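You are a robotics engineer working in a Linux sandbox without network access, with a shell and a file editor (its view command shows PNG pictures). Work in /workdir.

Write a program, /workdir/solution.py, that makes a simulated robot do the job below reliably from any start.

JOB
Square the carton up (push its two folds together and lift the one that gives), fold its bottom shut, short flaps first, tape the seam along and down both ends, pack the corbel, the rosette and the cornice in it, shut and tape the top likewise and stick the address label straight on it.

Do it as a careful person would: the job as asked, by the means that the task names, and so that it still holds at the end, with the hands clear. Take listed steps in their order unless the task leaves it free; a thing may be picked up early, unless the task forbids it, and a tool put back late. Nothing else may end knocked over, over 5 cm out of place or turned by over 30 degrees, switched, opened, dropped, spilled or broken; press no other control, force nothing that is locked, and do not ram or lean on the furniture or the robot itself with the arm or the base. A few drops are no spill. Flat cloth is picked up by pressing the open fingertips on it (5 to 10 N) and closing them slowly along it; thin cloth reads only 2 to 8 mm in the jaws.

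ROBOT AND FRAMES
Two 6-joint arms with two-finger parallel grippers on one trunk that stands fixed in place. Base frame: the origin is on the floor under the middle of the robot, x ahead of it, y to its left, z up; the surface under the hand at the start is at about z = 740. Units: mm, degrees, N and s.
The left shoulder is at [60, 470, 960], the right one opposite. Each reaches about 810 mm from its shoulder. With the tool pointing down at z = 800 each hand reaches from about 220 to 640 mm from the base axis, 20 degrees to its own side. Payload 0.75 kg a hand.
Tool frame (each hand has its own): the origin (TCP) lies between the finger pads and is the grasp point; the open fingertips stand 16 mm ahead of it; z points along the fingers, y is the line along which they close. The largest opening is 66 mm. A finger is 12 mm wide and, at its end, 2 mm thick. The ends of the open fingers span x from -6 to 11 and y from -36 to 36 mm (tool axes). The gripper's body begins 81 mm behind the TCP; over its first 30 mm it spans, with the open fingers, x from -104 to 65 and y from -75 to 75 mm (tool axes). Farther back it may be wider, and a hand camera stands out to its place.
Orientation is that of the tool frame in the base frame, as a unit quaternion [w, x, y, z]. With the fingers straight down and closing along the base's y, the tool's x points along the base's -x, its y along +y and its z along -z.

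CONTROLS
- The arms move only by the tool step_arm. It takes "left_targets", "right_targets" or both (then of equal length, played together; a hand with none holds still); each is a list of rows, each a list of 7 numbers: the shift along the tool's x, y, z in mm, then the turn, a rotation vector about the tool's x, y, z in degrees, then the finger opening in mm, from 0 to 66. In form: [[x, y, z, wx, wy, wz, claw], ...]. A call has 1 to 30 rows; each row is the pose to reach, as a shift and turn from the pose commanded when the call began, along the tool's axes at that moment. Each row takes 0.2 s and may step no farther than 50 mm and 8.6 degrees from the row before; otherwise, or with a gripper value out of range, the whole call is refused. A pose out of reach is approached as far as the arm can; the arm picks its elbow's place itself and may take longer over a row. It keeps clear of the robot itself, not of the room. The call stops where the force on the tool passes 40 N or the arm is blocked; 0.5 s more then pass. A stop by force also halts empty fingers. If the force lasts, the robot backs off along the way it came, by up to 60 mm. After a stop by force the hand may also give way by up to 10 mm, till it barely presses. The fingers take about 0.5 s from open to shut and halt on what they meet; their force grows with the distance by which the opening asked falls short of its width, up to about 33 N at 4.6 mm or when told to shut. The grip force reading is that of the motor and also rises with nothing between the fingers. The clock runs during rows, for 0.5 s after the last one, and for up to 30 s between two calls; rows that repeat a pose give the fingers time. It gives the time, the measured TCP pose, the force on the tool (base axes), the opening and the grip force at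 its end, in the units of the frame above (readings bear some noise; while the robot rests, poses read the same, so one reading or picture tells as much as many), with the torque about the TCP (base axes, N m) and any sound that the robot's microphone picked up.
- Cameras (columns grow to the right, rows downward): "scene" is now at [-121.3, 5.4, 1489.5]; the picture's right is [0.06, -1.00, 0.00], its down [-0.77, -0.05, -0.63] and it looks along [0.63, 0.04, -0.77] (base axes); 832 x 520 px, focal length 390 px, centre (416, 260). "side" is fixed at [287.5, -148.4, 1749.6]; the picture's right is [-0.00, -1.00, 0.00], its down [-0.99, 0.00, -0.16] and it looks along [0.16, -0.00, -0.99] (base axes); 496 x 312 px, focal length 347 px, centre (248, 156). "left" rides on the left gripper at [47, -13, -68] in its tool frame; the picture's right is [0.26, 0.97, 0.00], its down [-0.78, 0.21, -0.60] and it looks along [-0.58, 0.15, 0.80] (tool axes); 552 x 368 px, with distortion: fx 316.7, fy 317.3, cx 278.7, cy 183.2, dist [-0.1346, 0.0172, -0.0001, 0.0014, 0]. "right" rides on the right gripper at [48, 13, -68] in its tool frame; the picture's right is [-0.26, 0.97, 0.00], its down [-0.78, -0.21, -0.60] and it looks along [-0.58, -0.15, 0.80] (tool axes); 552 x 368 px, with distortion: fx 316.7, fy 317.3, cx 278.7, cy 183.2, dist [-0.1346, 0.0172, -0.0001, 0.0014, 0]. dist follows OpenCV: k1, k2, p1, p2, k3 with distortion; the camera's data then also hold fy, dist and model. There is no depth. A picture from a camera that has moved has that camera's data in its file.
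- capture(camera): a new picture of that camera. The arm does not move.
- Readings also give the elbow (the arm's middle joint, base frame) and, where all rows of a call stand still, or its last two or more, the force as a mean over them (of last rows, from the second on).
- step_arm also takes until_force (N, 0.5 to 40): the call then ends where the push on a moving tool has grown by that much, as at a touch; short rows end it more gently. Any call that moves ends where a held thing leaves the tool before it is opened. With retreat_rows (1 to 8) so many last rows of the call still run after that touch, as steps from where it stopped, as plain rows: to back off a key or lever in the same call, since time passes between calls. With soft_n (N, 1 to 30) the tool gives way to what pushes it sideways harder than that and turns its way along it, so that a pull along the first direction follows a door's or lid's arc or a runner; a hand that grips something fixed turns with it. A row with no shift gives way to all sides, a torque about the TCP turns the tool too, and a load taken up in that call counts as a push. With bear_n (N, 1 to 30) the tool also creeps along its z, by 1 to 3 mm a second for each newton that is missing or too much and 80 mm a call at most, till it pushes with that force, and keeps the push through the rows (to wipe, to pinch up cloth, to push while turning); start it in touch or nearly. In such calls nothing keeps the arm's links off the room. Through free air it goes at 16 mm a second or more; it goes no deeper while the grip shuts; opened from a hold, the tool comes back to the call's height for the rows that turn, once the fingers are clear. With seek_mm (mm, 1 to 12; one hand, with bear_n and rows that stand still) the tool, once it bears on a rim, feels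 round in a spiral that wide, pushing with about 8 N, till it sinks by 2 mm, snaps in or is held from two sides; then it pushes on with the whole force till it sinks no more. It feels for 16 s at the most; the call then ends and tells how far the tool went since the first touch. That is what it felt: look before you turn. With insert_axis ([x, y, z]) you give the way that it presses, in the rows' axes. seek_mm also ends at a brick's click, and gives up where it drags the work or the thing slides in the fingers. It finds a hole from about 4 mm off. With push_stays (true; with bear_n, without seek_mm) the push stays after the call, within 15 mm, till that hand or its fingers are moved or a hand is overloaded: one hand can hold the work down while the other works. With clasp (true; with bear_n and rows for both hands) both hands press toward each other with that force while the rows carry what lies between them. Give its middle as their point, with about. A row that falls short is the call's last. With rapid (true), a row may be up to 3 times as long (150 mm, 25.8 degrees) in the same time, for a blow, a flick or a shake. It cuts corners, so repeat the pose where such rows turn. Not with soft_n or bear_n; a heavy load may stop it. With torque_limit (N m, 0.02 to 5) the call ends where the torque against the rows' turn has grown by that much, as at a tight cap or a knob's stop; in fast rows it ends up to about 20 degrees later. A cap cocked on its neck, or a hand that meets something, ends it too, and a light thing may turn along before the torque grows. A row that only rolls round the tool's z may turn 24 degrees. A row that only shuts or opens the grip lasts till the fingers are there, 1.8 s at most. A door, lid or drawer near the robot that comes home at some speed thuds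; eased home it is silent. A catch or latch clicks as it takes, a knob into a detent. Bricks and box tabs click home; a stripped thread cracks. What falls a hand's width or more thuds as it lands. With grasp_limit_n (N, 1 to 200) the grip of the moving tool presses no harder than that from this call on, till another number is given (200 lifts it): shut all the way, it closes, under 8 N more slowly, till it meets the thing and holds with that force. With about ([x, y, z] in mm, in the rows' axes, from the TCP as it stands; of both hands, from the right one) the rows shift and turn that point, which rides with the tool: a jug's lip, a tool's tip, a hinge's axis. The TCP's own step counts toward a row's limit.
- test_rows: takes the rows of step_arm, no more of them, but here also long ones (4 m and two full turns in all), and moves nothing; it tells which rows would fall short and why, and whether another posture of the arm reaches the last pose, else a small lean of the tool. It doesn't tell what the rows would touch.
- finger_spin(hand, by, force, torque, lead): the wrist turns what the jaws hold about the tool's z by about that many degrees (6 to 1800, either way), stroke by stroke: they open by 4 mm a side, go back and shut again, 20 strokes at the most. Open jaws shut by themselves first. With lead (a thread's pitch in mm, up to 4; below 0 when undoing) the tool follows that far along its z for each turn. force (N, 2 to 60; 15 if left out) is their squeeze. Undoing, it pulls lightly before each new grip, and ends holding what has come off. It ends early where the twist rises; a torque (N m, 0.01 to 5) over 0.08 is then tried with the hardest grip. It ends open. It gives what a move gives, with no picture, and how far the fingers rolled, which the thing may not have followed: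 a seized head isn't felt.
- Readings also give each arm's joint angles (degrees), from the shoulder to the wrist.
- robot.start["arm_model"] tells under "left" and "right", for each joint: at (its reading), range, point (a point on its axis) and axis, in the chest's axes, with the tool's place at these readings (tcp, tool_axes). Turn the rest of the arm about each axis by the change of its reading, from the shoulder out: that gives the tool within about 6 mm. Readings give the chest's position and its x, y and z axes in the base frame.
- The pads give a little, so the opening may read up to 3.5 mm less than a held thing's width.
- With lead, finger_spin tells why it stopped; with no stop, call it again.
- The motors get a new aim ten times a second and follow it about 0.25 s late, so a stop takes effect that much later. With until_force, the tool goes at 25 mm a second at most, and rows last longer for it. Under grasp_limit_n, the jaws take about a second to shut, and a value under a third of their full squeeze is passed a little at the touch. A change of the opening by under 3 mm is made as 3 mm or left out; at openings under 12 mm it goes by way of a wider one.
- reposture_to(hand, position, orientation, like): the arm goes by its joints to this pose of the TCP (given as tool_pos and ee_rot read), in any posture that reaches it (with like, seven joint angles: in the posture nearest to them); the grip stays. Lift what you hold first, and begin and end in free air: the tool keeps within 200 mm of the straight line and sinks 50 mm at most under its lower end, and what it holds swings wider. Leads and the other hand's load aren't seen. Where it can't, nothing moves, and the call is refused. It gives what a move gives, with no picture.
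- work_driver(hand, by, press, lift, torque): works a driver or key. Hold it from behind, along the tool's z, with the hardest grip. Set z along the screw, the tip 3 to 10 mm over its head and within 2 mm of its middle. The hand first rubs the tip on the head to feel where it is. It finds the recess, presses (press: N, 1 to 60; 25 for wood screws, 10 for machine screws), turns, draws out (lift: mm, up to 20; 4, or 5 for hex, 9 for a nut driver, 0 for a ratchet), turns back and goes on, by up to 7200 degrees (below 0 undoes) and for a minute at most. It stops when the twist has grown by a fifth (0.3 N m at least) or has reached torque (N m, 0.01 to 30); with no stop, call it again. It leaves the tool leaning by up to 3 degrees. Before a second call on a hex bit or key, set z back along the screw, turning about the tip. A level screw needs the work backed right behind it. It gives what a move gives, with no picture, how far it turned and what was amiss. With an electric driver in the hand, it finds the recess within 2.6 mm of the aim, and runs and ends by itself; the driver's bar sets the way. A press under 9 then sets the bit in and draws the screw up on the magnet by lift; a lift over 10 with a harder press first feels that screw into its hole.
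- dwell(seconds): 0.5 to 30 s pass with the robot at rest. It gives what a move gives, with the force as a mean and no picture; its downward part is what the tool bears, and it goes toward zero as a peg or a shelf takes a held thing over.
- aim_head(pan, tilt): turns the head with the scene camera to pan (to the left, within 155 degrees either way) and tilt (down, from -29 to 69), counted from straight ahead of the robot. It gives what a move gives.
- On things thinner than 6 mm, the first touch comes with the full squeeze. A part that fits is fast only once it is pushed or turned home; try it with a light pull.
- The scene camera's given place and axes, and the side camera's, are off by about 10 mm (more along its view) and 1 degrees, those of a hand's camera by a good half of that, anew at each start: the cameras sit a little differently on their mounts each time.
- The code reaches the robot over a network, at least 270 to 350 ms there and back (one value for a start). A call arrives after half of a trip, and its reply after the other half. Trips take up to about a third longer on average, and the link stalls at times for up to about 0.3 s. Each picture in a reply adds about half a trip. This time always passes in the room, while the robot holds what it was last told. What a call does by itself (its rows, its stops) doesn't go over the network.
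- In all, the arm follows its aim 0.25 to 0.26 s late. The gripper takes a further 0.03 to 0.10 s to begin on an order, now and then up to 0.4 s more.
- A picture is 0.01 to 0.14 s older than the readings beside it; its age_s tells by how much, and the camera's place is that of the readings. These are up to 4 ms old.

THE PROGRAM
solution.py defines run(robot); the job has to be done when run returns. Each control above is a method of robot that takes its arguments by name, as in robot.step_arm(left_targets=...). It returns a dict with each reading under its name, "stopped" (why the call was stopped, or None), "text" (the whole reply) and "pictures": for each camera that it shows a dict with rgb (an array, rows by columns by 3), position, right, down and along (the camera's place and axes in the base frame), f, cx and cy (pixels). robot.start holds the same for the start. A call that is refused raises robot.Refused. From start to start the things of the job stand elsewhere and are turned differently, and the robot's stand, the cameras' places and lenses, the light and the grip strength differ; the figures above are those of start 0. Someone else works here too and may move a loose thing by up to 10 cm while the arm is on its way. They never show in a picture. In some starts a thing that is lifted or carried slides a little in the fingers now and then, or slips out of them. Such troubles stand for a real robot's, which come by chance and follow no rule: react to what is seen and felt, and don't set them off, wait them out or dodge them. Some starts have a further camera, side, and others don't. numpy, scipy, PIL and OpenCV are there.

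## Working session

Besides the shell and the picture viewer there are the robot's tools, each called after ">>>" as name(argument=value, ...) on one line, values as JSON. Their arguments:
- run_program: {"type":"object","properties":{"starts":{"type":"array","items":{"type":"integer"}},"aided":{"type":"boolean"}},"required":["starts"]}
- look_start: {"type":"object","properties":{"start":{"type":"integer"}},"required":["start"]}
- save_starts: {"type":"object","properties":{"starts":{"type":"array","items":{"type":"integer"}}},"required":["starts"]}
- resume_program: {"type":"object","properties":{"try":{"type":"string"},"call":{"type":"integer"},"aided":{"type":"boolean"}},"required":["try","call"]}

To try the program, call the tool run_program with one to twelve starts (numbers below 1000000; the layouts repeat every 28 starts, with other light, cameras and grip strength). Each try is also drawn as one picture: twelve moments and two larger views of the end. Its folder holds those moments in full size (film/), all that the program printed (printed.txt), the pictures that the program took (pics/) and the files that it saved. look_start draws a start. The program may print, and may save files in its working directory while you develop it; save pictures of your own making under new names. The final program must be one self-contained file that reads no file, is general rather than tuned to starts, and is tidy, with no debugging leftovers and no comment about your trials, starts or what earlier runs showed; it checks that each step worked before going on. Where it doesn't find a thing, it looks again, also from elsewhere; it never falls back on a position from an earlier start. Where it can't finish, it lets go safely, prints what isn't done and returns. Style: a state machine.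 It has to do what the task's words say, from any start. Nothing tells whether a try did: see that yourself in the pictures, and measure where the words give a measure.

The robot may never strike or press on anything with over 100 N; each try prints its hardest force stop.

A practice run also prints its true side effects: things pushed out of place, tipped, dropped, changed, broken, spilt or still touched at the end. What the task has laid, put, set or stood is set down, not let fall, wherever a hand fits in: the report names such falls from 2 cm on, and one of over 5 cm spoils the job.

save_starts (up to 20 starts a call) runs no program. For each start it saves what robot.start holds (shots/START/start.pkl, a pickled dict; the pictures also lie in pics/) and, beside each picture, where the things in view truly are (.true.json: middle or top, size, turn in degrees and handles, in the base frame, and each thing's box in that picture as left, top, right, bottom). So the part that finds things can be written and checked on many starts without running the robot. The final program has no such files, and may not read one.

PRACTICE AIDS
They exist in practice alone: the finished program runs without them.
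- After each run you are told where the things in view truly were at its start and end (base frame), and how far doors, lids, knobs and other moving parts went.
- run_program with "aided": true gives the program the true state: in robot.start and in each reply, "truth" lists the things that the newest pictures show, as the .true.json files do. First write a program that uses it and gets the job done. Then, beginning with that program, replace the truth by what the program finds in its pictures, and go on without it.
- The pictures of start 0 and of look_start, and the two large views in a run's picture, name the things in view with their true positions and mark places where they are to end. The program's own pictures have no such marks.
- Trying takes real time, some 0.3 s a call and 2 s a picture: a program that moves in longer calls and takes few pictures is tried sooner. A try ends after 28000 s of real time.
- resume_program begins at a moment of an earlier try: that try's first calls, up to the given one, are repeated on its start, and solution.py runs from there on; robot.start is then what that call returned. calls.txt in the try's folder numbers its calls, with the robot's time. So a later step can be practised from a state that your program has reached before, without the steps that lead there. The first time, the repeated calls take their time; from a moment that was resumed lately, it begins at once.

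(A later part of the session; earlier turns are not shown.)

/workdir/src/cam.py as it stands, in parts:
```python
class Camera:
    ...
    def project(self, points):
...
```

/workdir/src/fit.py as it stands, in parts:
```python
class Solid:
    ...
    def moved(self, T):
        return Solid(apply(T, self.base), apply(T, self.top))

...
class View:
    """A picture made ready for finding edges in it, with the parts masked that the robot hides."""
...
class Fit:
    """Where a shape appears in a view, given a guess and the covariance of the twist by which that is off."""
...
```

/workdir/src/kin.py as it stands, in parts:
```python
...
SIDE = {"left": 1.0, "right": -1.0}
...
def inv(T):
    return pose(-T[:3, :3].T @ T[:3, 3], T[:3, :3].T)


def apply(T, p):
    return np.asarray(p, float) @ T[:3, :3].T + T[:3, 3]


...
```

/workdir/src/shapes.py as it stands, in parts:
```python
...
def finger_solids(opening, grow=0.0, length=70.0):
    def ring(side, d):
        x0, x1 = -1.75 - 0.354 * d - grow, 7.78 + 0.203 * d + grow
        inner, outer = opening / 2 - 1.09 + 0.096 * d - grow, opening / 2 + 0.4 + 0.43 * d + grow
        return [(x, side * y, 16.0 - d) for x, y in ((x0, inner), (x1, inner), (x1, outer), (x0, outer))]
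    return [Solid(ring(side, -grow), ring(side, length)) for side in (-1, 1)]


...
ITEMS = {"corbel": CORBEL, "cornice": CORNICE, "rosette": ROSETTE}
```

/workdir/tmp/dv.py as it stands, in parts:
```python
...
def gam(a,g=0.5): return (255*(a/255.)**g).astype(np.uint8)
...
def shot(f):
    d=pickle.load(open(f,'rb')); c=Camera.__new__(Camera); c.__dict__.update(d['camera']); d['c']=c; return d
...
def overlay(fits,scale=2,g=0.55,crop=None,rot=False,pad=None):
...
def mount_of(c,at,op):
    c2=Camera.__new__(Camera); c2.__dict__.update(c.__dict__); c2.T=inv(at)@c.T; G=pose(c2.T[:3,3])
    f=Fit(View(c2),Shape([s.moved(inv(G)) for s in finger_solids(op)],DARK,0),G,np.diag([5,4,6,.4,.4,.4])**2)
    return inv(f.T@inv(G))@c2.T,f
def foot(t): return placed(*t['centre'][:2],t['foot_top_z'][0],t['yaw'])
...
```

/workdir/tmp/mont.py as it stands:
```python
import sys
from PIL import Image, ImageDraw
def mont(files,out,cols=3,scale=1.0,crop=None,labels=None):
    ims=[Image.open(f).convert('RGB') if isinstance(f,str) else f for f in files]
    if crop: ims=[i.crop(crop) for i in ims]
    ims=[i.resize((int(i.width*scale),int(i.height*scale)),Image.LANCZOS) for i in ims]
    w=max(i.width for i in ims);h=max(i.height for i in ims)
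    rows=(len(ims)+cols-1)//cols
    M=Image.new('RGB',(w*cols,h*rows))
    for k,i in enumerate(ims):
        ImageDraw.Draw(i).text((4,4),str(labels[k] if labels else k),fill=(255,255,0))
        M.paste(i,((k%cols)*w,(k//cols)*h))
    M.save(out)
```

View /workdir/start0/pics/000_scene.png

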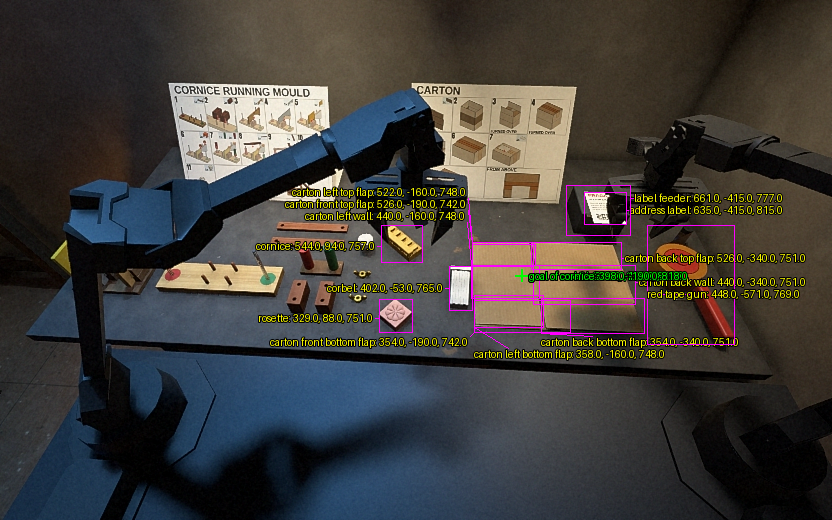

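```bash
cd /workdir && cat tmp/t.py tmp/t1.py tmp/t2.py; for r in 014 017 025; do echo "=== $r"; sed -n '/^def run/,$p' runs/${r}*/solution.py; done
```

```text
from dv import *
ims=[]
def one(c,at,op,nm,T,sc=1.6):
    M,_=mount_of(c,at,op); c.T=at@M
    v=View(c,[s.moved(at) for s in finger_solids(op,1.5,85)]); f=Fit(v,ITEMS[nm],T,np.diag([10,10,10,3,3,3])**2); print(nm,f.twist,round(f.quality,2))
    ims.append(overlay(f,sc,rot=True,pad=(300,220)))
def ld(n,cam):
    c=load(f'../runs/048_start15/pics/{n}_{cam}.png'); s=SIDE[cam]
    R=np.array([[.26*s,-.78,-.58],[.97,.21*s,.15*s],[0,-.6,.8]]); return c,c.T@inv(pose(vec(47.5,-13*s,-68),Rotation.from_matrix(R).as_matrix()))
one(*ld(430,'right'),66,'cornice',placed(644,-221,740,-154),2.5)
one(*ld(434,'right'),66,'cornice',placed(644,-221,740,-154),1.2)
one(*ld(457,'left'),66,'rosette',placed(560,111,740,-10),2.5)
one(*ld(462,'left'),66,'rosette',placed(567,107,740,-12),1.6)
c,at=ld(430,'right'); M,_=mount_of(c,at,66)
for n,T in((484,placed(631,-51,740,-94)),(487,placed(636,-46,740,-93))):
    c,at=ld(n,'right'); print(mount_of(c,at,0)[0][:3,3],M[:3,3]); c.T=at@M
    v=View(c,[s.moved(at) for s in finger_solids(0,1.5,85)]); f=Fit(v,CORBEL,T,np.diag([10,10,10,3,3,3])**2); print(f.twist,f.quality); ims.append(overlay(f,2,rot=True,pad=(300,220)))
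mont(ims,'m1.png',3,1,labels=['']*6)
import sys,pickle; sys.path.insert(0,'/workdir/src')
from kin import *
for s in [0,1,5,15,20]:
    d=pickle.load(open(f'/workdir/shots/{s}/start.pkl','rb'))
    for h in SIDE:
        q=np.delete(d[h+'_joint angles'],2); T=forward(h,q)[0]; M=pose(d[h+'_tool_pos'],from_quat(d[h+'_ee_rot']))
        print(h,np.round(T[:3,3]-M[:3,3],1),np.round(gap(T,M),2),np.round(inverse(h,M)-q,2))
q=np.delete([31.7, 38.5, 0.0, 68.3, -34.9, 40.8, 51.5],2);T=forward('right',q)[0];print(T.round(2),inverse('right',T))
import sys,pickle; sys.path.insert(0,'/workdir/src')
from kin import *
np.set_printoptions(precision=3,suppress=True,linewidth=200)
log=pickle.load(open(sys.argv[1],'rb'))
def levers(h,q):
    T,P,A=forward(h,q)
    # gravity levers (m) of elbow, wrist and tool about each joint
    pts=[P[2],P[3],T[:3,3]]
    L=np.zeros((6,3))
    for j in range(6):
        for k,p in enumerate(pts):
            if j<=(1,2,5)[k]: L[j,k]=-np.cross(A[j],p-P[j])[2]/1000
    return L
for h in ['right','left']:
  prev=None;D=[]
  for tag,cmd,r in log[2:142]:
    if tag!='go': continue
    q=np.delete(r[h+'_joint angles'],2); M=pose(r[h+'_tool_pos'],from_quat(r[h+'_ee_rot']))
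    qc=inverse(h,cmd[h],q)
    if prev is not None and gap(prev,cmd[h])[0]>30:
        dq=qc-inverse(h,blend(prev,cmd[h],.85),q)
        D.append((q-qc,dq,levers(h,q)))
    prev=cmd[h]
  for j in range(6):
    S=[d for d in D if abs(d[1][j])>1.2]
    y=np.array([d[0][j] for d in S]); X=np.array([[np.sign(d[1][j]),np.sign(d[1][j])*abs(d[2][j,2]),1,d[2][j,2],d[2][j,1]] for d in S])
    for cols in ([0,2],[0,3],[0,1,3],[0,1,3,4]):
        c=np.linalg.lstsq(X[:,cols],y,rcond=None)[0]; print(h,j,len(S),cols,c,'rms %.2f'%np.std(y-X[:,cols]@c)) if j in(1,2) or cols in([0,2],[0,3]) else 0
=== 014
def run(robot):
    rig=Rig(Spy(robot)); L,R=rig.left,rig.right
    X=440
    RL=aim(-90,45,-90); R0=aim(90,8); RR=aim(90,40)
    rig.swing('left',tip([X,80,930],RL)); rig.swing('right',tip([X,-415,930],R0))
    rig.robot.aim_head(pan=-5,tilt=50)
    for dx,z in ((0,850),(60,900),(-40,860),(0,900),(0,800)):
        rig.go(tip([X+dx,55,z],RL),tip([X+dx,-415,z],R0),grips={'left':0,'right':50})
    rig.go(tip([X,75,752],RL),tip([X,-415,750],R0)); 
    rig.move(tip([X,70,738],RL),tip([X,-415,742],R0),speed=40); show(rig,'down')
    rig.move(right=tip([X,-300,743],R0),speed=60); show(rig,'slid')
    rig.go(right=[tip([X,-315,760],R0),tip([X,-315,756],RR)]); 
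    rig.move(right=tip([X,-310,740],RR),speed=30)
    rig.move(right=tip([X,-290,740],RR),speed=30); show(rig,'in',('right','left','scene'))
    mark(rig,'down')
    A=tips(L).copy(); C=tips(R).copy(); say(A,C)
    for a,P in ((0,6),(4,6),(8,6),(12,6),(12,9),(12,12),(12,15),(12,18),(12,21),(12,24)):
        c,s=cs(a); u=vec(0,c,-s)
        R.push=u*P; L.push=-u*P
        rig.move(tip([X,70,738],RL),tip([X,70-360*c,743+360*s],RR),speed=40,hold=2); show(rig,f'a{a} P{P} d{np.linalg.norm(tips(L)-tips(R)):.0f}')
        if rig.robot.truth['carton left wall']['now']>10: break
    rig.look('left'); rig.look('right')
    mark(rig,'gave')
=== 017
def run(robot):
    rig,_=resume(robot,'014','gave'); L,R=rig.left,rig.right
    X=440
    c,s=cs(35); D=tips(R)-150*vec(0,-c,s); say(D)
    for a in (45,60,75,87):
        c,s=cs(a); u=unit(vec(0,210+150*c,-150*s))
        R.push=u*5; L.push=-u*5*vec(1,1,0)
        rig.move(L.want,tip(D+150*vec(0,-c,s),aim(90,40)),speed=40)
    R.push=vec(0,3,-12); L.push=vec(0,0,0)
    rig.move(L.want,R.want,hold=2)
    rig.move(left=shifted(L.want,vec(0,25,25)),speed=40); show(rig,'alone')
    C,yaw=frame(rig); H=apply(C,vec(-44,106.5,85))
    def lp(b,r,hd,off=3):
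        c,s=cs(b); return tip(H+C[:3,:3]@(vec(-c,-s,0)*r+vec(-s,c,0)*off),aim(hd,72))
    rig.move(left=shifted(L.want,vec(0,30,120)))
    say(L.q); rig.go(left=rig.by_joints('left',shifted(lp(0,55,-55,40),vec(0,0,80)))); say(L.q)
    rig.go(left=lp(0,55,-55,20)); show(rig,'ready')
    mark(rig,'ready')
    rig.move(left=[lp(b,55,-55+b/3) for b in (0,15,30,45)],speed=60); show(rig,'b45')
    rig.move(left=[lp(b,55,-55+b/3) for b in (30,15,0)],speed=60); show(rig,'b45 back')
    rig.move(left=[lp(b,55,-55+b/3) for b in (15,30,45,60,75,90)],speed=60); show(rig,'b90')
    rig.move(left=[lp(b,55,-55+b/3) for b in (75,60,45,30,15)],speed=60); show(rig,'b90 back')
    rig.move(left=[lp(b,55-b/4,-55+b/3) for b in (15,30,45,60,75,90,105,120)],speed=60); show(rig,'b120')
    mark(rig,'b120')
    rig.move(left=[lp(b,55-b/4,-55+b/3) for b in (105,90,75,60,45,30)],speed=60); show(rig,'b120 back')
    rig.move(left=[lp(b,55-b/4,-55+b/3) for b in (45,60,75,90,100)],speed=60); show(rig,'b100')
    R.push=vec(0,0,0)
    rig.move(right=shifted(R.want,vec(0,-40,20)),speed=40); show(rig,'right off')
    rig.move(left=shifted(L.want,vec(-60,40,0)),speed=40); show(rig,'left off')
    rig.wait(5); show(rig,'later')
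=== 025
def run(robot):
    rig=fresh(robot,85); L,R=rig.left,rig.right
    rig.move(shifted(L.want,vec(-20,60,120)),shifted(R.want,vec(0,-60,80)))
    rig.go(left=rig.by_joints('left',tip([330,250,1020],aim(-60,30))))
    show(rig,'clear')
    B=vec(*rig.robot.truth['carton back wall']['centre']); h0=rig.robot.truth['carton']['yaw']+90
    v=vec(*cs(h0),0); p0=B-38*v; H=25; p1=vec(385,-110,902)+76.5*vec(*cs(H),0)
    R0=aim(h0,90,-90)
    rig.go(right=rig.by_joints('right',tip(p0-110*v+vec(0,-40,90),R0)),grips={'right':40})
    rig.go(right=tip(p0-105*v,R0))
    rig.go(right=tip(p0,R0),speed=80)
    rig.fingers('right',0)
    def P(s): return tip(p0*(1-s)+p1*s+vec(0,0,70*math.sin(math.pi*s)**.6+15*s),aim(h0+(H-h0)*s,90*min(1,max(0,1-(s-.1)/.8)),-90))
    rig.move(right=[P(s) for s in np.linspace(0,1,21)[1:]],speed=100)
    rig.go(right=R.want)
    rig.move(right=tip(p1,aim(H,0,-90)),speed=30); show(rig,'down')
    mark(rig,'down')
    Bc=vec(*rig.robot.truth['carton back wall']['centre']); h=rig.robot.truth['carton']['yaw']
    K=pose(vec(*Bc[:2],740)-76.5*vec(*cs(h+90),0),turn(EZ,h)); say(K[:3,3],h)
    Z=172
    def kp(s,n,z,hd,lean,roll,y=0): return tip(apply(K,vec(s,n,Z+z)),aim(h+hd,lean,roll),y)
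    def kv(*a): return K[:3,:3]@vec(*a)
    def arc(b,r,off):
        c,s=cs(b); return r*s-off*c, r*c+off*s
    def near(b,r,off=8,up=0):
        d,z=arc(b,r,off); return kp(-105+d,-35,z-4+up,0,55,0)
    rig.go(rig.by_joints('left',near(30,55,60,20)),grips={'left':30})
    rig.go(near(30,55,25),speed=100); show(rig,'ready')
    for bs in ((40,55),(70,),(80,),(90,)):
        c,s=cs(bs[-1]); L.push=kv(c,0,-s)*3; R.push=kv(-2,0,0)
        rig.move([near(b,55-(b-35)/5,4) for b in bs],R.want,speed=50); show(rig,f'near{bs[-1]}')
    L.push=vec(0,0,-10); rig.move(L.want,hold=2); show(rig,'press',('left','scene'))
    R.push=vec(0,0,0); rig.fingers('right',30); rig.move(right=[shifted(R.want,vec(0,0,40)),tip(p1+vec(0,0,110),aim(H,15,-90))],speed=80); 
    show(rig,'let go')
    mark(rig,'near',K=K,h=h)
```

```bash
cd /workdir && for f in 033 039 041 043; do echo "=== $f"; cat tmp/run$f.py; done
```

```text
=== 033
def run(robot):
    rig,x=resume(robot,'025','down'); L,R=rig.left,rig.right
    rig.go(rig.by_joints('left',tip([300,200,1060],aim(-60,20)),1),grips={'left':66})
    h=-65; K=pose(vec(378,-85,740),turn(EZ,h)); Z=172
    def kp(s,n,z,hd,lean,roll,y=0): return tip(apply(K,vec(s,n,Z+z)),aim(h+hd,lean,roll),y)
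    def kv(*a): return K[:3,:3]@vec(*a)
    def arc(b,r,off):
        c,s=cs(b); return r*s-off*c, r*c+off*s
    def hold(a,up): c,s=cs(a); return kp(76.5*c,76.5*s,-10+up,a,0,-90)
    rig.go(right=[shifted(R.want,vec(0,0,12)),hold(90,12)],speed=60); rig.move(right=hold(90,-1),speed=30)
    N=[-25]
    def lv(d,z): return kp(-105+d,N[0],z,0,15,90)
    def near(b,r,off):
        d,z=arc(b,r,off); return lv(d-34,z-13)
    def crease(sq):
        rig.go(near(0,50,28)); show(rig,'over',('left','scene'))
        for bs in ((15,30,45),(60,75,90)):
            c,s=cs(bs[-1]); L.push=kv(c,0,-s)*2.5; R.push=kv(-sq,0,0)
            rig.move([near(b,46,3) for b in bs],R.want,speed=60); show(rig,f'near{bs[-1]}')
        L.push=vec(0,0,-2); R.push=vec(0,0,0)
        rig.move(lv(9,-35),R.want,speed=50); rig.fingers('left',16); show(rig,'creased'); say(L.opening)
        L.push=vec(0,0,0); rig.fingers('left',66); rig.move([lv(9,-35),lv(9,15),lv(-50,60),lv(-75,70)],speed=100); show(rig,'short')
    rig.go(rig.by_joints('left',near(0,70,45)))
    crease(2)
    rig.go(right=[hold(90,12)]+[hold(a,12) for a in np.linspace(90,-90,25)[1:]],speed=120); rig.move(right=hold(-90,-1),speed=30); show(rig,'turned')
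    N[0]=15; crease(1)
    mark(rig,'short',K=K,h=h)
    def ll(n,z,s=-60): return kp(s,n,z,0,32,0)
    def first(b,r,off):
        d,z=arc(b,r,off); return ll(75-d,z)
    rig.go(rig.by_joints('left',ll(115,70,-150)),grips={'left':0})
    rig.go(first(0,55,35)); show(rig,'first0')
    for bs in ((0,15,30),(45,60),(75,90)):
        c,s=cs(bs[1]); L.push=kv(0,-c,-s)*2.8
        rig.move([first(b,48,3+5*cs(b)[0]) for b in bs],speed=60); show(rig,f'first{bs[-1]}')
    L.push=vec(0,0,-10); rig.move(L.want,hold=2); show(rig,'press',('left','scene'))
    mark(rig,'first',K=K,h=h)
    R.push=vec(0,0,0); rig.fingers('right',50)
    def rv(n,z,s=60): return kp(s,n,z,-90,0,-90)
    def second(b,r,off):
        d,z=arc(b,r,off); return rv(-75+d+25,z)
    rig.move(right=[rv(-76,50,40),second(0,52,12)],speed=80)
    for bs in ((15,30),(45,60),(75,90)):
        c,s=cs(bs[1]); R.push=kv(0,c,-s)*2.8
        rig.move(right=[second(b,50,3) for b in bs],speed=60); show(rig,f'second{bs[1]}')
    R.push=vec(0,0,-8); rig.move(right=R.want,hold=2)
    L.push=vec(0,0,0); rig.move(ll(15,18),speed=60); rig.go(ll(0,15),grips={'left':56}); L.push=vec(0,0,-10); rig.move(ll(0,3),speed=30,hold=1)
    R.push=vec(0,0,0)
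    rig.go(right=shifted(R.want,kv(30,0,60))); rig.go(right=rig.by_joints('right',tip([400,-400,1000],aim(10,0))))
    show(rig,'shut',('left','scene'))
    mark(rig,'shut')
=== 039
def run(robot):
    rig,x=resume(robot,'033','short'); L,R=rig.left,rig.right
    h=-41; K=pose(vec(378,-125,740),turn(EZ,h)); Z=172; dry=hasattr(robot,'told')
    def kp(s,n,z,hd,lean,roll,y=0): return tip(apply(K,vec(s,n,Z+z)),aim(h+hd,lean,roll),y)
    def kv(*a): return K[:3,:3]@vec(*a)
    def arc(b,r,off):
        c,s=cs(b); return r*s-off*c, r*c+off*s
    def hold(a,up): c,s=cs(a); return kp(76.5*c,76.5*s,-10+up,a,0,-90)
    def ll(n,z,s=-60): return kp(s,n,z,0,32,0)
    rig.go(rig.by_joints('left',ll(115,90,-170)),grips={'left':0})
    rig.go(right=[shifted(R.want,vec(0,0,12)),hold(-90,12)],speed=60); rig.move(right=hold(-90,-1),speed=30); show(rig,'placed')
    if not dry: K,h=stood2(rig); say(K[:3,3],h)
    def first(b,r,off):
        d,z=arc(b,r,off); return ll(75-d,z)
    rig.go(first(0,55,35))
    for bs in ((0,15,30),(45,60),(75,90)):
        c,s=cs(bs[1]); L.push=kv(0,-c,-s)*4
        rig.move([first(b,48,3+5*cs(b)[0]) for b in bs],speed=60)
    L.push=vec(0,0,-10); rig.move(L.want,hold=2); show(rig,'press')
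    R.push=vec(0,0,0); rig.fingers('right',50)
    def rv(n,z,s=60): return kp(s,n,z,-90,0,-90)
    def second(b,r,off):
        d,z=arc(b,r,off); return rv(-75+d+25,z)
    rig.move(right=[rv(-76,50,40),second(0,52,12)],speed=80)
    for bs in ((15,30),(45,60),(75,90)):
        c,s=cs(bs[1]); R.push=kv(0,c,-s)*2.8
        rig.move(right=[second(b,50,3) for b in bs],speed=60)
    R.push=vec(0,0,-8); rig.move(right=R.want,hold=2)
    L.push=vec(0,0,0); rig.move(ll(15,18),speed=60); rig.go(ll(0,15),grips={'left':56}); L.push=vec(0,0,-10); rig.move(ll(0,3),speed=30,hold=1)
    R.push=vec(0,0,0)
    rig.go(right=shifted(R.want,kv(30,0,60))); rig.go(right=rig.by_joints('right',tip([400,-400,1000],aim(10,0))))
    show(rig,'shut')
    if not dry: K,h=stood2(rig); say(K[:3,3],h)
    mark(rig,'shut',K=K,h=h)
    t=rig.robot.truth['red tape gun']; Gw=pose(t['centre'],turn(EZ,t['yaw']))@pose(vec(140.5,-49.5,0))
    T=Gw@pose(vec(-192,32,-5),aim(180,0,0))
    G=[pose(vec(-197,33,-11),turn(EY,-48)@aim(180,0,0))]
    def gun(take=False):
        if dry: return
        Gw,e=gun_true(rig,R.at@inv(G[0])); g=inv(Gw)@R.at; k=inv(K)@Gw
        say('   roller',k[:3,3],'psi',round(math.degrees(math.atan2(k[0,0],-k[2,0]))),'axis',k[:3,2].round(2).tolist(),'G',g[:3,3],'slip',rotvec(G[0][:3,:3].T@g[:3,:3]),'op',R.opening,'M',(K[:3,:3].T@R.moment).round(2).tolist())
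        if take: G[0]=g
    rig.go(right=rig.by_joints('right',shifted(T,vec(0,0,110))),grips={'right':56}); show(rig,'above',('right',))
    rig.go(right=T,speed=80); rig.fingers('right',0); R.load=3.0
    rig.go(right=shifted(T,vec(0,0,200)),speed=80); show(rig,'high',('right','scene',)); gun(True)
    Z=175
    def gp(s,z,psi,n=0):
        c,sn=cs(psi); a=vec(sn,0,-c); b=vec(c,0,sn)
        return K@pose(vec(s,n,z),np.c_[a,b,np.cross(a,b)])@G[0]
    rig.go(right=rig.by_joints('right',gp(150,Z+30,-30),1)); show(rig,'ready',('right','left','scene')); gun(True)
    mark(rig,'ready',K=K,h=h,G=G[0],T=T)
    R.point=inv(G[0])[:3,3]
    rig.go(right=gp(140,Z-35,-32))
    R.push=kv(-5,0,0); rig.move(right=gp(121,Z-35,-32),speed=30,hold=2); show(rig,'touch',('scene',)); gun()
    rig.move(right=gp(121,Z+22,-32),speed=40)
    R.push=kv(0,0,0); rig.move(right=gp(103,Z+20,-28),speed=60)
    R.push=kv(0,0,-6); rig.move(right=gp(103,Z+13,-25),speed=60,hold=1); show(rig,'land',('scene',)); gun()
    rig.move(right=gp(15,Z+13,-15),speed=50); show(rig,'top',('left','scene')); gun()
    L.push=vec(0,0,0); rig.move(ll(0,25),speed=60); show(rig,'free',('left','scene'))
    def side(z): return kp(-55,52,z,-50,55,0)
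    rig.go([ll(50,25),side(18)],grips={'left':0}); L.push=vec(0,0,-12); rig.move(side(0),speed=30,hold=1); show(rig,'side',('left','scene'))
    mark(rig,'side',K=K,h=h,G=G[0],T=T)
    rig.move(right=gp(-90,Z+13,35),speed=50); show(rig,'top',('left','scene')); gun()
    rig.move(right=gp(-135,Z+13,44),speed=40); show(rig,'off',('scene',)); gun()
    R.push=kv(0,0,0); rig.move(right=gp(-130,Z-10,49),speed=60)
    R.push=kv(5,0,0); rig.move(right=gp(-121,Z-10,49),speed=60,hold=1); show(rig,'wall',('scene',)); gun()
    rig.move(right=gp(-121,Z-60,49),speed=40); show(rig,'down',('scene',)); gun()
    R.push=kv(0,0,0); rig.move(right=gp(-135,Z-60,45),speed=60); rig.move(right=gp(-150,Z+10,20),speed=60); show(rig,'up',('scene',)); gun()
    rig.move(right=gp(-140,Z+80,0),speed=60); show(rig,'cut',('scene',)); gun()
    mark(rig,'taped',K=K,h=h,G=G[0],T=T)
=== 041
def run(robot):
    rig,x=resume(robot,'039','side'); L,R=rig.left,rig.right
    dry=type(robot).__name__=='Fake'; K,h=stood2(rig); G=[x['G']]; Z=175; say(K[:3,3],h)
    def kv(*a): return K[:3,:3]@vec(*a)
    def gun(take=False):
        if dry: return
        Gw,e=gun_true(rig,R.at@inv(G[0])); g=inv(Gw)@R.at; k=inv(K)@Gw
        say('   roller',k[:3,3],'read',(inv(K)@R.at@inv(G[0]))[:3,3],'psi',round(math.degrees(math.atan2(k[0,0],-k[2,0]))),'axis',k[:3,2].round(2).tolist(),'slip',rotvec(G[0][:3,:3].T@g[:3,:3]),'op',R.opening,'M',(K[:3,:3].T@R.moment).round(2).tolist())
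    def gp(s,z,psi,n=0):
        c,sn=cs(psi); a=vec(sn,0,-c); b=vec(c,0,sn)
        return K@pose(vec(s,n,z),np.c_[a,b,np.cross(a,b)])@G[0]
    L.push=vec(0,0,-15); rig.move(L.want,hold=1)
    rig.move(right=gp(-90,Z+13,35,5),speed=50); show(rig,'top',('scene',)); gun()
    R.push=kv(0,0,-3); rig.move(right=gp(-125,Z+13,48,5),speed=40); show(rig,'off',('scene',)); gun()
    R.push=kv(0,0,0); rig.move(right=gp(-130,Z-5,56),speed=60); show(rig,'by',('scene',)); gun()
    R.push=kv(10,0,0); rig.move(right=gp(-121,Z-5,56),speed=60,hold=1); show(rig,'wall',('scene',)); gun()
    for z in (25,45,62):
        rig.move(right=gp(-121,Z-z,56),speed=30); show(rig,'down',('scene',)); gun()
    R.push=kv(0,0,0); rig.move(right=gp(-135,Z-60,45),speed=60); rig.move(right=gp(-170,Z+10,20),speed=60); show(rig,'up',('scene',)); gun()
    rig.move(right=gp(-140,Z+110,0),speed=60); show(rig,'cut',('scene',)); gun()
    rig.go(right=gp(100,Z+110,-20)); show(rig,'away',('scene',)); gun()
    mark(rig,'taped',K=K,h=h,G=G[0],T=x['T'])
=== 043
def run(robot):
    rig,x=resume(robot,'041','taped'); L,R=rig.left,rig.right
    dry=type(robot).__name__=='Fake'; K,h=stood2(rig); G=x['G']; T=x['T']; Z=175; say(K[:3,3],h)
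    def kv(*a): return K[:3,:3]@vec(*a)
    L.push=vec(0,0,0); rig.move(shifted(L.want,vec(0,0,100)),speed=100)
    R.point=np.zeros(3)
    Gw=T@inv(pose(vec(-192,32,-5),aim(180,0,0))); a=Gw[:3,0]
    def arc(d):
        c,s=cs(d); v=vec(-210,33,18); p=vec(13,0,-29)+vec(v[0]*c+v[2]*s,v[1],-v[0]*s+v[2]*c)
        return Gw@pose(p,aim(180,0,0))
    rig.go(right=rig.by_joints('right',shifted(arc(48),vec(0,0,50))))
    rig.move(right=[arc(d) for d in (48,40,30,22,15)],speed=70)
    R.load=0; rig.move(right=[arc(7),arc(0.5)],speed=50); rig.fingers('right',56); rig.go(right=shifted(R.want,vec(0,0,120)),grips={'right':56}); show(rig,'back'); say(rig.robot.truth['red tape gun'])
    def hands(c,h,lean,roll=0,half=108):
        F=pose(c,turn(EZ,h)); half+=5*cs(lean)[0]
        return tip(apply(F,vec(-half,0,0)),aim(h,lean,roll)), tip(apply(F,vec(half,0,0)),aim(h+180,lean,-roll))
    c=K[:3,3]+vec(0,0,115)
    A,B=hands(c+vec(0,0,150),h,35,0,135)
    rig.go(rig.by_joints('left',A),rig.by_joints('right',B),grips={'left':30,'right':30})
    rig.go(*hands(c,h,35,0,128)); show(rig,'by',('scene','left','right'))
    mark(rig,'by',K=K,h=h)
    def carry(path,F=7,speed=80):
        P=[hands(*p) for p in path]; d=turn(EZ,path[-1][1])[:,0]
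        L.push,R.push=F*d,-F*d
        return rig.move([p[0] for p in P],[p[1] for p in P],speed=speed)
    carry([(c,h,35)],speed=30); show(rig,'clasp')
    top=vec(390,-110,950)
    carry([(c+vec(0,0,40),h,35)]); show(rig,'lift')
    c1=c+vec(0,0,40)
    for u in (0.5,1): carry([(c1+(top-c1)*w,h+(-90-h)*w,35) for w in np.linspace(u-0.4,u,5)]); show(rig,'yaw')
    carry([(top,-90,l) for l in (45,55,65,75,90)]); show(rig,'level')
    for u in (90,180): carry([(top,-90,90,-r) for r in np.linspace(u-80,u,9)],speed=130); show(rig,'roll')
    carry([(top,-90,l,-180) for l in (80,70,55)]); show(rig,'tilt')
    low=vec(390,-110,802)
    carry([(low,-90,55,-180)]); show(rig,'down')
    L.push=R.push=vec(0,0,0); rig.move(*hands(low,-90,55,-180,135),speed=60); show(rig,'free')
    rig.go(*hands(low+vec(0,0,130),-90,55,-180,150)); show(rig,'up')
    mark(rig,'upright')
```

```bash
cd /workdir && echo == 045;  sed -n '/^def run/,$p' runs/045*/solution.py; echo == 046; cat tmp/run046.py; echo == 048;  sed -n '/^def look_logged/,$p' runs/048*/solution.py | tail -n +1 | head -5;  sed -n '/^def gun_true/,$p' runs/048*/solution.py | tail -n +10; cat tmp/dry.py tmp/geo.py
```

```text
== 045
def run(robot):
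    rig,x=resume(robot,'043','by'); L,R=rig.left,rig.right
    dry=type(robot).__name__=='Fake'; K,h=stood2(rig)
    def hands(c,h,lean,roll=0,half=108,ll=None):
        F=pose(c,turn(EZ,h)); half+=5*cs(lean)[0]
        return tip(apply(F,vec(-half,0,0)),aim(h,ll or lean,roll)), tip(apply(F,vec(half,0,0)),aim(h+180,lean,-roll))
    def carry(path,F=7,speed=80,**k):
        P=[hands(*p) for p in path]; d=turn(EZ,path[-1][1])[:,0]
        L.push,R.push=F*d,-F*d
        return rig.move([p[0] for p in P],[p[1] for p in P],speed=speed,**k)
    c=K[:3,3]+vec(0,0,110)
    rig.go(*hands(c,h,35,0,125),grips={'left':66,'right':66})
    carry([(c,h,35)],10,speed=30); show(rig,'clasp')
    carry([(c+vec(0,0,45),h,35)],10,speed=180)
    for i in range(3): show(rig,f'up {rig.clock}')
    L.push=R.push=vec(0,0,0); rig.move(*hands(c+vec(0,0,20),h,35,0,125)); rig.go(*hands(c,h,35,0,125))
    carry([(c,h,35)],5,speed=30)
    end=vec(390,-160,850)
    for u in (0.33,0.67,1): carry([(c+(end-c)*w,h+(-90-h)*w,35) for w in np.linspace(u-0.25,u,4)],5,speed=60); show(rig,'yaw')
    L.push=R.push=vec(0,0,0); rig.move(*hands(end,-90,35,0,125)); show(rig,'free')
    c,h=end,-90
    if not dry: K,h=stood2(rig); c=K[:3,3]+vec(0,0,110); say(c,h)
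    rig.go(*zip(*[hands(c,h,l,0,128) for l in (50,65,80,90)])); show(rig,'level',('scene','left','right')); mark(rig,'level')
    for lean,F in ((90,8),(70,8)):
        carry([(c,h,lean)],F,speed=30); show(rig,'clasp')
        carry([(c+vec(0,0,30),h,lean)],F,speed=150)
        for i in range(3): show(rig,f'up {rig.clock}')
        carry([(c,h,lean)],F,speed=50)
        L.push=R.push=vec(0,0,0); rig.move(*hands(c,h,lean,0,125)); rig.go(*hands(c,h,70,0,125))
== 046
def run(robot):
    rig,x=resume(robot,'045','level'); L,R=rig.left,rig.right
    dry=type(robot).__name__=='Fake'; K,h=stood2(rig)
    def hands(c,h,lean,roll=0,half=108,ll=None):
        F=pose(c,turn(EZ,h)); half+=5*cs(lean)[0]
        return tip(apply(F,vec(-half,0,0)),aim(h,ll or lean,roll)), tip(apply(F,vec(half,0,0)),aim(h+180,lean,-roll))
    def carry(path,F=8,speed=80,**k):
        P=[hands(*p) for p in path]; d=turn(EZ,path[-1][1])[:,0]
        L.push,R.push=F*d,-F*d
        return rig.move([p[0] for p in P],[p[1] for p in P],speed=speed,**k)
    c=K[:3,3]+vec(0,0,115)
    rig.go(*zip(*[hands(c+vec(0,0,15),h,80,r,135) for r in (0,-45,-90,-135,-180)]))
    rig.go(*hands(c,h,80,-180,125)); show(rig,'by',('scene','left','right'))
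    carry([(c,h,80,-180)],speed=30); show(rig,'clasp')
    top=vec(400,-120,925)
    carry([(c+vec(0,0,30),h,80,-180)]); show(rig,'lift')
    carry([(top,-90,90,-180)]); show(rig,'top')
    for u in (-120,-60,0): carry([(top,-90,90,r) for r in np.linspace(u-50,u,6)],speed=130); show(rig,'roll')
    carry([(top,-90,l,0) for l in (80,70)]); show(rig,'tilt')
    low=vec(400,-120,799)
    carry([(low+vec(0,0,15),-90,70,0)]); show(rig,'low')
    carry([(low,-90,70,0)],speed=30); show(rig,'down')
    L.push=R.push=vec(0,0,0); rig.move(*hands(low+vec(0,0,5),-90,70,0,130),speed=60); show(rig,'free')
    rig.go(*hands(low+vec(0,0,150),-90,60,0,160)); show(rig,'up')
    mark(rig,'upright')
== 048
    return pose(c, Rm) @ pose(vec(140.5, -49.5, 0)), np.abs(r.fun).max()
SZ={"corbel":(85,48,50),"cornice":(110,44,34),"rosette":(52,52,22)}
def run(robot):
    import itertools
    rig,x=resume(robot,'046','upright'); L,R=rig.left,rig.right
    dry=type(robot).__name__=='Fake'
    def item(nm):
        t=rig.robot.truth[nm]; return placed(*t['centre'][:2],t['foot_top_z'][0],t['yaw'])
    def tell(nm): t=rig.robot.truth[nm]; say('   ',nm,t['centre'],t['yaw'],t['tilt'],t['foot_top_z'])
    def over(h,T,z=980,**k):
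        a=rig.arms[h]; up=lambda T: raised(T,max(0,z-tip_of(T)[2]))
        if tip_of(a.want)[2]<z-1: rig.move(**{h:up(a.want)})
        p=around(a,up(T)) if a.q_want[4]>0 else None
        rig.move(**{h:p or rig.by_joints(h,up(T),1)},**k)
    def grasp(nm):
        F=Frame(item(nm))
        opts=sorted(itertools.product(('left','right'),range(0,360,90 if nm=='rosette' else 180),(0,-8,8,-15,15),(5,12,20,28,36),(0,-7,7),(0,-15)),key=lambda o:abs(o[2])/2+o[3]/8+abs(o[4])-o[5]/8)
        for h,d,m,l,tl,a in opts:
            T=F.tip(a*cs(d)[0],a*cs(d)[1],8,d+m,l,0,tl)
            if at_ease(h,T) and at_ease(h,raised(T,70)): return h,T,l,a
    def park(nm,y):
        h,T,l,a=grasp(nm); arm=rig.arms[h]; hi=shifted(T,-60*T[:3,2]+vec(0,0,40))
        over(h,shifted(hi,-60*vec(*cs(bearing(h,T[:3,3])),0)),grips={h:66}); rig.go(**{h:hi}); show(rig,'hover '+nm,(h,))
        rig.go(**{h:T},speed=80); show(rig,'at',(h,)); rig.fingers(h,0); say('op',arm.opening); arm.load=1.0
        rig.move(**{h:[raised(T,25),hi,shifted(hi,-60*vec(*cs(bearing(h,T[:3,3])),0))]},speed=100); show(rig,'up',(h,)); tell(nm)
        P=Frame(placed(50,y,DECK,-90*SIDE[h])).tip(a,0,10,0,l)
        over(h,P); rig.go(**{h:raised(P,15)}); show(rig,'above',('scene',)); tell(nm); rig.move(**{h:P},speed=40); show(rig,'down',('scene',));tell(nm); arm.load=0
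        rig.fingers(h,66); rig.move(**{h:raised(P,100)}); 
        over(h,tip([250,400*SIDE[h],1000],aim(-30*SIDE[h],10))); show(rig,'parked'); tell(nm)
    rig.go(left=rig.by_joints('left',tip([330,300,1020],aim(-30,10)),1))
    rig.go(right=rig.by_joints('right',tip([300,-400,1020],aim(30,10)),1))
    rig.robot.aim_head(pan=-5,tilt=58)
    park('cornice',0)
    park('rosette',130)
    F=Frame(item('corbel')); p=F.point(22,0,34); b=bearing('right',p); d=vec(*cs(b),0); A=aim(b,40)
    over('right',tip(p-90*d,A),grips={'right':0}); rig.go(right=tip(p+vec(0,0,30),A)); show(rig,'hover',('right','scene'))
    R.push=vec(0,0,-5); rig.move(right=tip(p,A),speed=40,hold=1); show(rig,'press',('right','scene')); tell('corbel')
    e=unit(d+vec(0,0.7,0))
    rig.move(right=tip(p-90*e,aim(b,22)),speed=50); show(rig,'dragged',('right','scene')); tell('corbel')
    R.push=vec(0,0,0); rig.move(right=raised(R.want,60)); show(rig,'off'); tell('corbel')
    if not dry: park('corbel',-130)
    mark(rig,'parked')
"""dry.py RUN MARK : kinematic dry run of solution.py (reach, singularities, hand-hand / table / plate clearance)."""
import sys, pickle, glob, os, runpy
sys.path.insert(0,'/workdir/tmp')
from geo import *
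import geo
os.chdir('/workdir/tmp')
S=runpy.run_path('/workdir/solution.py')
class Fake:
    class Refused(Exception): pass
    def __init__(s,q,told,op,truth):
        s.q,s.told,s.op,s.truth,s.n,s.t=q,told,op,truth,0,0.0
        s.start=s.rep()
    def rep(s):
        r=dict(clock=s.t,stopped=None,text='',truth=s.truth)
        for h in s.q:
            T=forward(h,s.q[h])[0]
            r.update({h+'_tool_pos':T[:3,3],h+'_ee_rot':quat(T[:3,:3]),h+'_joint angles':np.insert(s.q[h],2,0),h+'_ft_force':np.zeros(3),h+'_moment':np.zeros(3),h+'_opening':s.op[h],h+'_grasp_force':0})
        return r
    def step_arm(s,left_targets=None,right_targets=None,**kw):
        s.n+=1; rows={h:r for h,r in (('left',left_targets),('right',right_targets)) if r}
        base=dict(s.told); worst={}
        def note(k,v,txt):
            if k not in worst or v<worst[k][0]: worst[k]=(v,txt)
        N=len(next(iter(rows.values())))
        for i in range(N):
            for h,r in rows.items():
                T=base[h]@pose(r[i][:3],from_rotvec(r[i][3:6])); s.told[h]=T; s.op[h]=r[i][6]
                qc=inverse(h,T,s.q[h])
                if qc is None: note(h+'reach',0,f'{h} UNREACHABLE {T[:3,3]}'); continue
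                a=ARMS.get(h); q=qc-(a.lead(qc) if a is not None else 0)
                if abs(q[4])<12: note(h+'q5',abs(q[4]),f'{h} q5 {q}')
                if np.abs(q-s.q[h]).max()>22: note(h+'dq',-np.abs(q-s.q[h]).max(),f'{h} jump {s.q[h]}->{q}')
                if margin(qc)<3: note(h+'m',margin(qc),f'{h} margin {qc}')
                s.q[h]=q
            if i%3==0 or i==N-1:
                B={h:hand_boxes(forward(h,s.q[h])[0],s.op[h],h,s.q[h]) for h in s.q}
                if np.linalg.norm(s.told['left'][:3,3]-s.told['right'][:3,3])<450:
                    c=clear(B['left'],B['right'])
                    if c[0]<15: note('hh',c[0],f'hands {c}')
                for h in rows:
                    if s.told[h][2,3]<960:
                        c=clear([b for b in B[h] if not b[2].startswith('fing') and b[2]!='upper'],[TABLE,PLATE])
                        if c[0]<12: note(h+'tb',c[0],f'{h} {c}')
        s.t+=0.2*N+0.9
        for v,txt in worst.values(): print(f'  call {s.n}:',txt)
        return s.rep()
    def dwell(s,seconds): s.n+=1; s.t+=seconds; return s.rep()
    def aim_head(s,**k): s.n+=1; return s.rep()
    def capture(s,camera):
        s.n+=1; return dict(s.rep(),pictures={camera:dict(rgb=np.zeros((2,2,3),np.uint8),right=EX,down=EY,along=EZ,position=EX,f=1,cx=1,cy=1)})
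ARMS={}
G=S['run'].__globals__
_init=G['Rig'].__init__
def init(self,robot):
    _init(self,robot); ARMS.update(self.arms)
G['Rig'].__init__=init
def say(*a):
    if os.environ.get('V'): print(*a)
G['say']=say
def show(rig,tag,cams=()): print(f'{rig.robot.r.n} {tag}',rig.left.q,rig.right.q)
G['show']=show
n,arms,truth,extra=pickle.load(open(glob.glob(f'/workdir/runs/{sys.argv[1]}*/mark_{sys.argv[2]}.pkl')[0],'rb'))
F=Fake({h:a['q'].copy() for h,a in arms.items()},{h:a['told'].copy() for h,a in arms.items()},{h:a['opening'] for h,a in arms.items()},list(truth.values()))
try: S['run'](F)
except G['Trouble'] as e:
    import traceback; print('TROUBLE',e,[f.lineno-open('/workdir/solution.py').read().split('\n').index('def run(robot):') for f in traceback.extract_tb(e.__traceback__) if f.name=='run'],{h:a.q_want for h,a in ARMS.items()})
print('time',round(F.t))
exec(open('/workdir/src/kin.py').read())
np.set_printoptions(precision=0, suppress=True, linewidth=200)
def cs(a): return math.cos(math.radians(a)), math.sin(math.radians(a))
def tip(p,R,y=0.0): return pose(np.asarray(p,float)-16*R[:,2]-y*R[:,1],R)
def box(T,x,y,z,name=''):
    lo=np.array([x[0],y[0],z[0]],float);hi=np.array([x[1],y[1],z[1]],float)
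    return (T@pose((lo+hi)/2),(hi-lo)/2,name)
def hand_boxes(T,op,hand=None,q=None,fingers=True):
    B=[box(T,(-22,22),(-75,75),(-135,-81),'rail'),box(T,(-70,-20),(-20,20),(-150,-113),'brack'),box(T,(-104,-66),(-24,24),(-137,-98),'mount'),box(T,(20,65),(-28,28),(-100,-58),'cam'),box(T,(-32,32),(-32,32),(-225,-135),'wrist')]
    if fingers:
      for sg in (1,-1):
        for z0 in range(0,96,16):
            w=min(6+0.3*(z0+8),27); t=2+0.27*(z0+8)
            B.append(box(T,(-w,w),sorted((sg*op/2,sg*(op/2+t))),(16-z0-16,16-z0),f'fing{z0}'))
    if q is not None:
        _,P,_=forward(hand,q)
        for a,b,nm,r in ((P[2],P[3],'fore',30),(P[0],P[2],'upper',35)):
            z=unit(b-a);x=unit(np.cross(z,EZ+0.01));B.append(box(pose(a,np.c_[x,np.cross(z,x),z]),(-r,r),(-r,r),(0,np.linalg.norm(b-a)),nm))
    return B
def pts(b,step=8):
    T,h,_=b
    g=[np.linspace(-v,v,max(2,int(2*v/step)+1)) for v in h]
    P=np.stack(np.meshgrid(*g,indexing='ij'),-1).reshape(-1,3)
    P=P[(np.abs(np.abs(P)-h)<1e-6).any(1)]
    return apply(T,P)
def sdf(b,P):
    d=np.abs(apply(inv(b[0]),P))-b[1]
    return np.linalg.norm(np.maximum(d,0),axis=1)+np.minimum(d.max(1),0)
def clear(A,B):
    best=(999,'','')
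    for a in A:
        P=None
        for b in B:
            if np.linalg.norm(a[0][:3,3]-b[0][:3,3])-np.linalg.norm(a[1])-np.linalg.norm(b[1])>best[0]: continue
            if P is None: P=pts(a)
            d=min(sdf(b,P).min(),sdf(a,pts(b)).min())
            if d<best[0]: best=(int(round(d)),a[2],b[2])
    return best
def carton(K,Z,near=0,far=0,plus=0,minus=0):
    B={'body':box(K,(-108,108),(-78,78),(0,Z-4),'body')}
    for nm,hd,d,w,zz,b in (('far',0,105,72,Z-4,far),('near',180,105,72,Z-4,near),('plus',90,75,105,Z,plus),('minus',-90,75,105,Z,minus)):
        H=K@pose(vec(0,0,0),turn(EZ,hd))@pose(vec(d,0,zz),turn(EY,-b))
        B[nm]=box(H,(0,3),(-w,w),(0,76),nm)
    return B
TABLE=box(np.eye(4),(150,900),(-700,900),(700,740),'table'); PLATE=box(np.eye(4),(-100,190),(-700,700),(790,833),'plate')
```

```bash
cd /workdir/tmp && rm -f m1.png && cat > t.py <<'E'
from dv import *
ims=[]
for f in sorted(glob.glob('../runs/049_start1/shot_*'))[1:]:
    d=shot(f)
    if d['cam']=='scene': continue
    ims.append(Image.fromarray(gam(d['c'].rgb,0.6)).rotate(180))
mont(ims[1:17],'m1.png',4,0.75,labels=['']*16)
E
python3 t.py
```

```text
(no output)
```

View /workdir/tmp/m1.png

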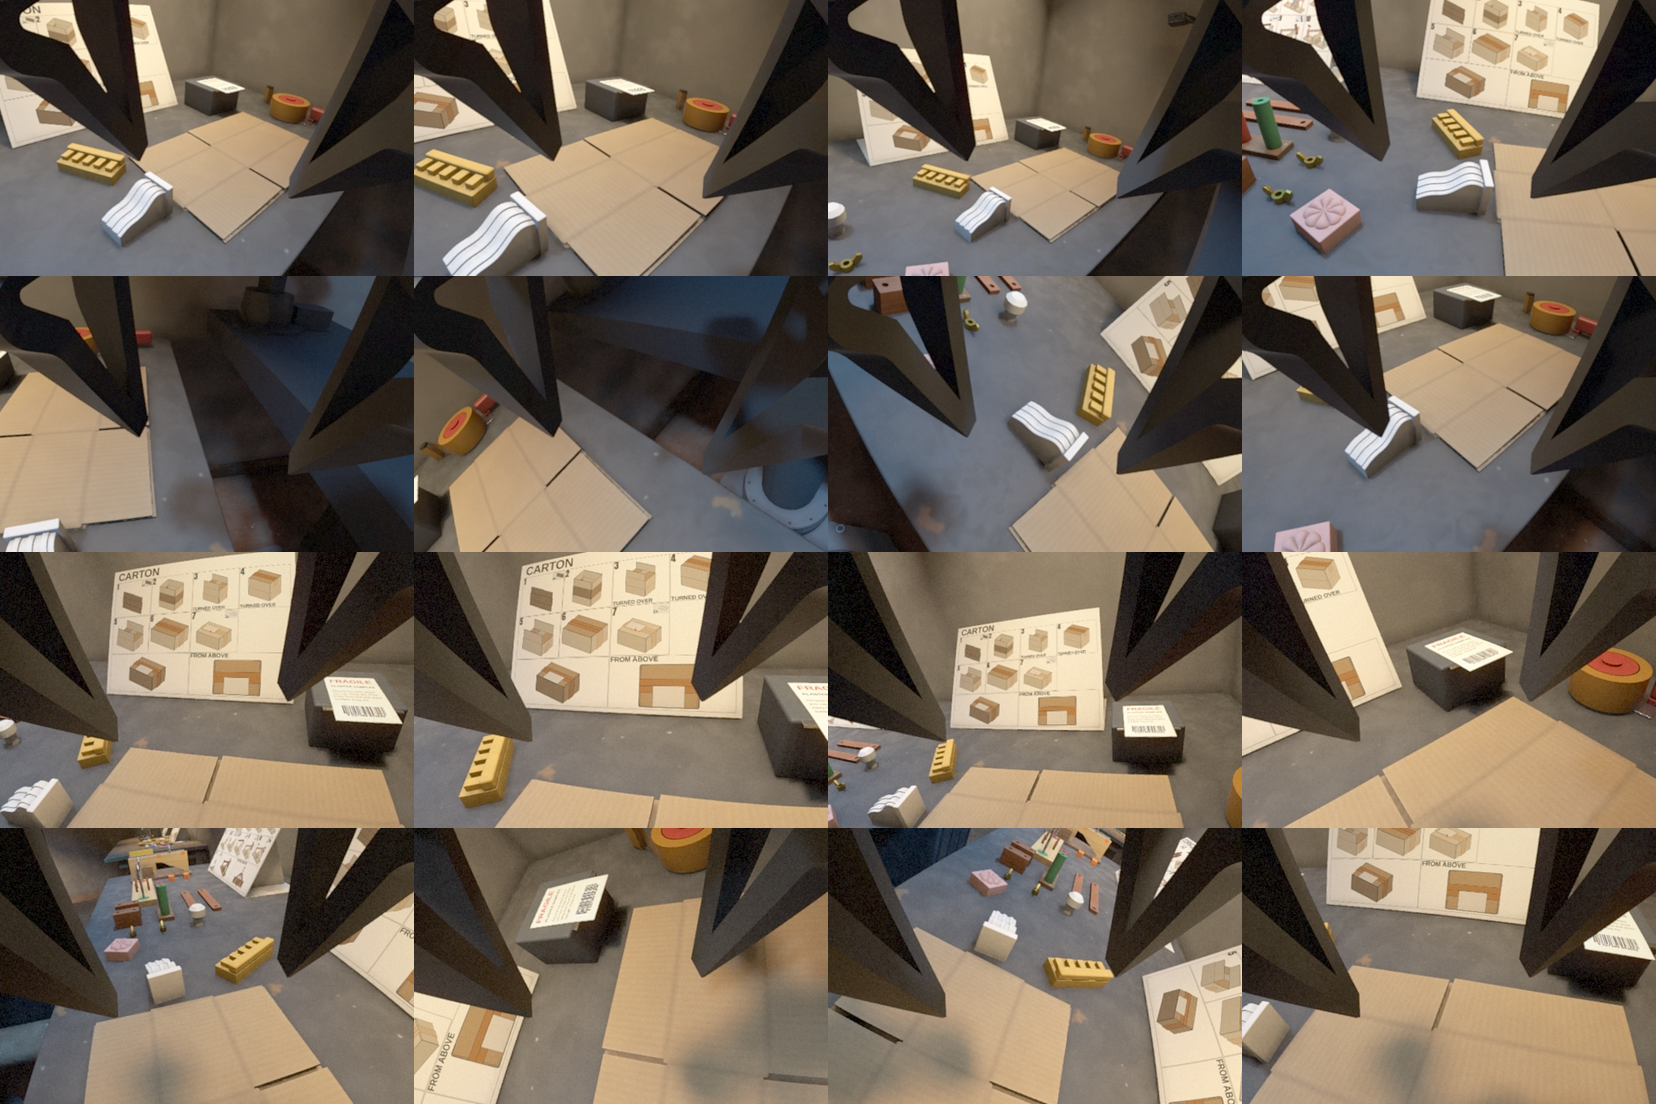

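```bash
cd /workdir/tmp && rm -f m1.png && cat >> dv.py <<'E'
def dataset(run):
    D=[shot(f) for f in sorted(glob.glob(f'/workdir/runs/{run}/shot_*'))]
    M={}
    for d in D:
        h=d['cam']
        if h in SIDE:
            a=d['arms'][h]
            if h not in M: M[h]=mount_of(d['c'],a['at'],a['opening'])[0]
            d['c'].T=a['at']@M[h]; d['M']=M[h]; d['hide']=[s.moved(a['at']) for s in finger_solids(a['opening'],1.5,85)]
        else: d['hide']=[]
    return D
E
cat > t.py <<'E'
from dv import *
R={k:[] for k in ITEMS}
for s in range(4):
  for d in dataset(f'049_start{s}'):
    if d['cam']=='scene': continue
    c=d['c']; v=None
    for nm in ITEMS:
        T=foot(d['truth'][nm]); uv=c.project(T[:3,3]); z=apply(inv(c.T),T[:3,3])[2]
        if 50<z<330 and 50<uv[0]<500 and 40<uv[1]<330:
            v=v or View(c,d['hide'])
            if v.free[int(uv[1]),int(uv[0])]<1: continue
            f=Fit(v,ITEMS[nm],T,np.diag([12,12,12,3,3,3])**2)
            R[nm].append((z,overlay(f,z/60,rot=True,pad=(200,170)),f.quality,f.twist,s,d['n']))
for nm in R:
    R[nm].sort(key=lambda r:r[0]); print(nm,[(round(r[2],2),r[4],r[5]) for r in R[nm]])
mont([r[1] for nm in R for r in R[nm][:(8 if nm=='corbel' else 4)]],'m1.png',4,1,labels=['']*16)
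E
python3 t.py
```

```text
corbel [(np.float64(0.66), 3, 38), (np.float64(0.56), 0, 19), (np.float64(0.53), 0, 28), (np.float64(0.41), 1, 32), (np.float64(0.43), 1, 20), (np.float64(0.47), 0, 31), (np.float64(0.44), 1, 9), (np.float64(0.4), 1, 30), (np.float64(0.47), 0, 9)]
cornice [(np.float64(0.64), 3, 26), (np.float64(0.72), 1, 45), (np.float64(0.6), 2, 12)]
rosette [(np.float64(0.61), 3, 16), (np.float64(0.66), 1, 20), (np.float64(0.68), 2, 30), (np.float64(0.64), 2, 10), (np.float64(0.81), 2, 17), (np.float64(0.82), 2, 28), (np.float64(0.62), 3, 53), (np.float64(0.65), 3, 26), (np.float64(0.69), 3, 11)]
```

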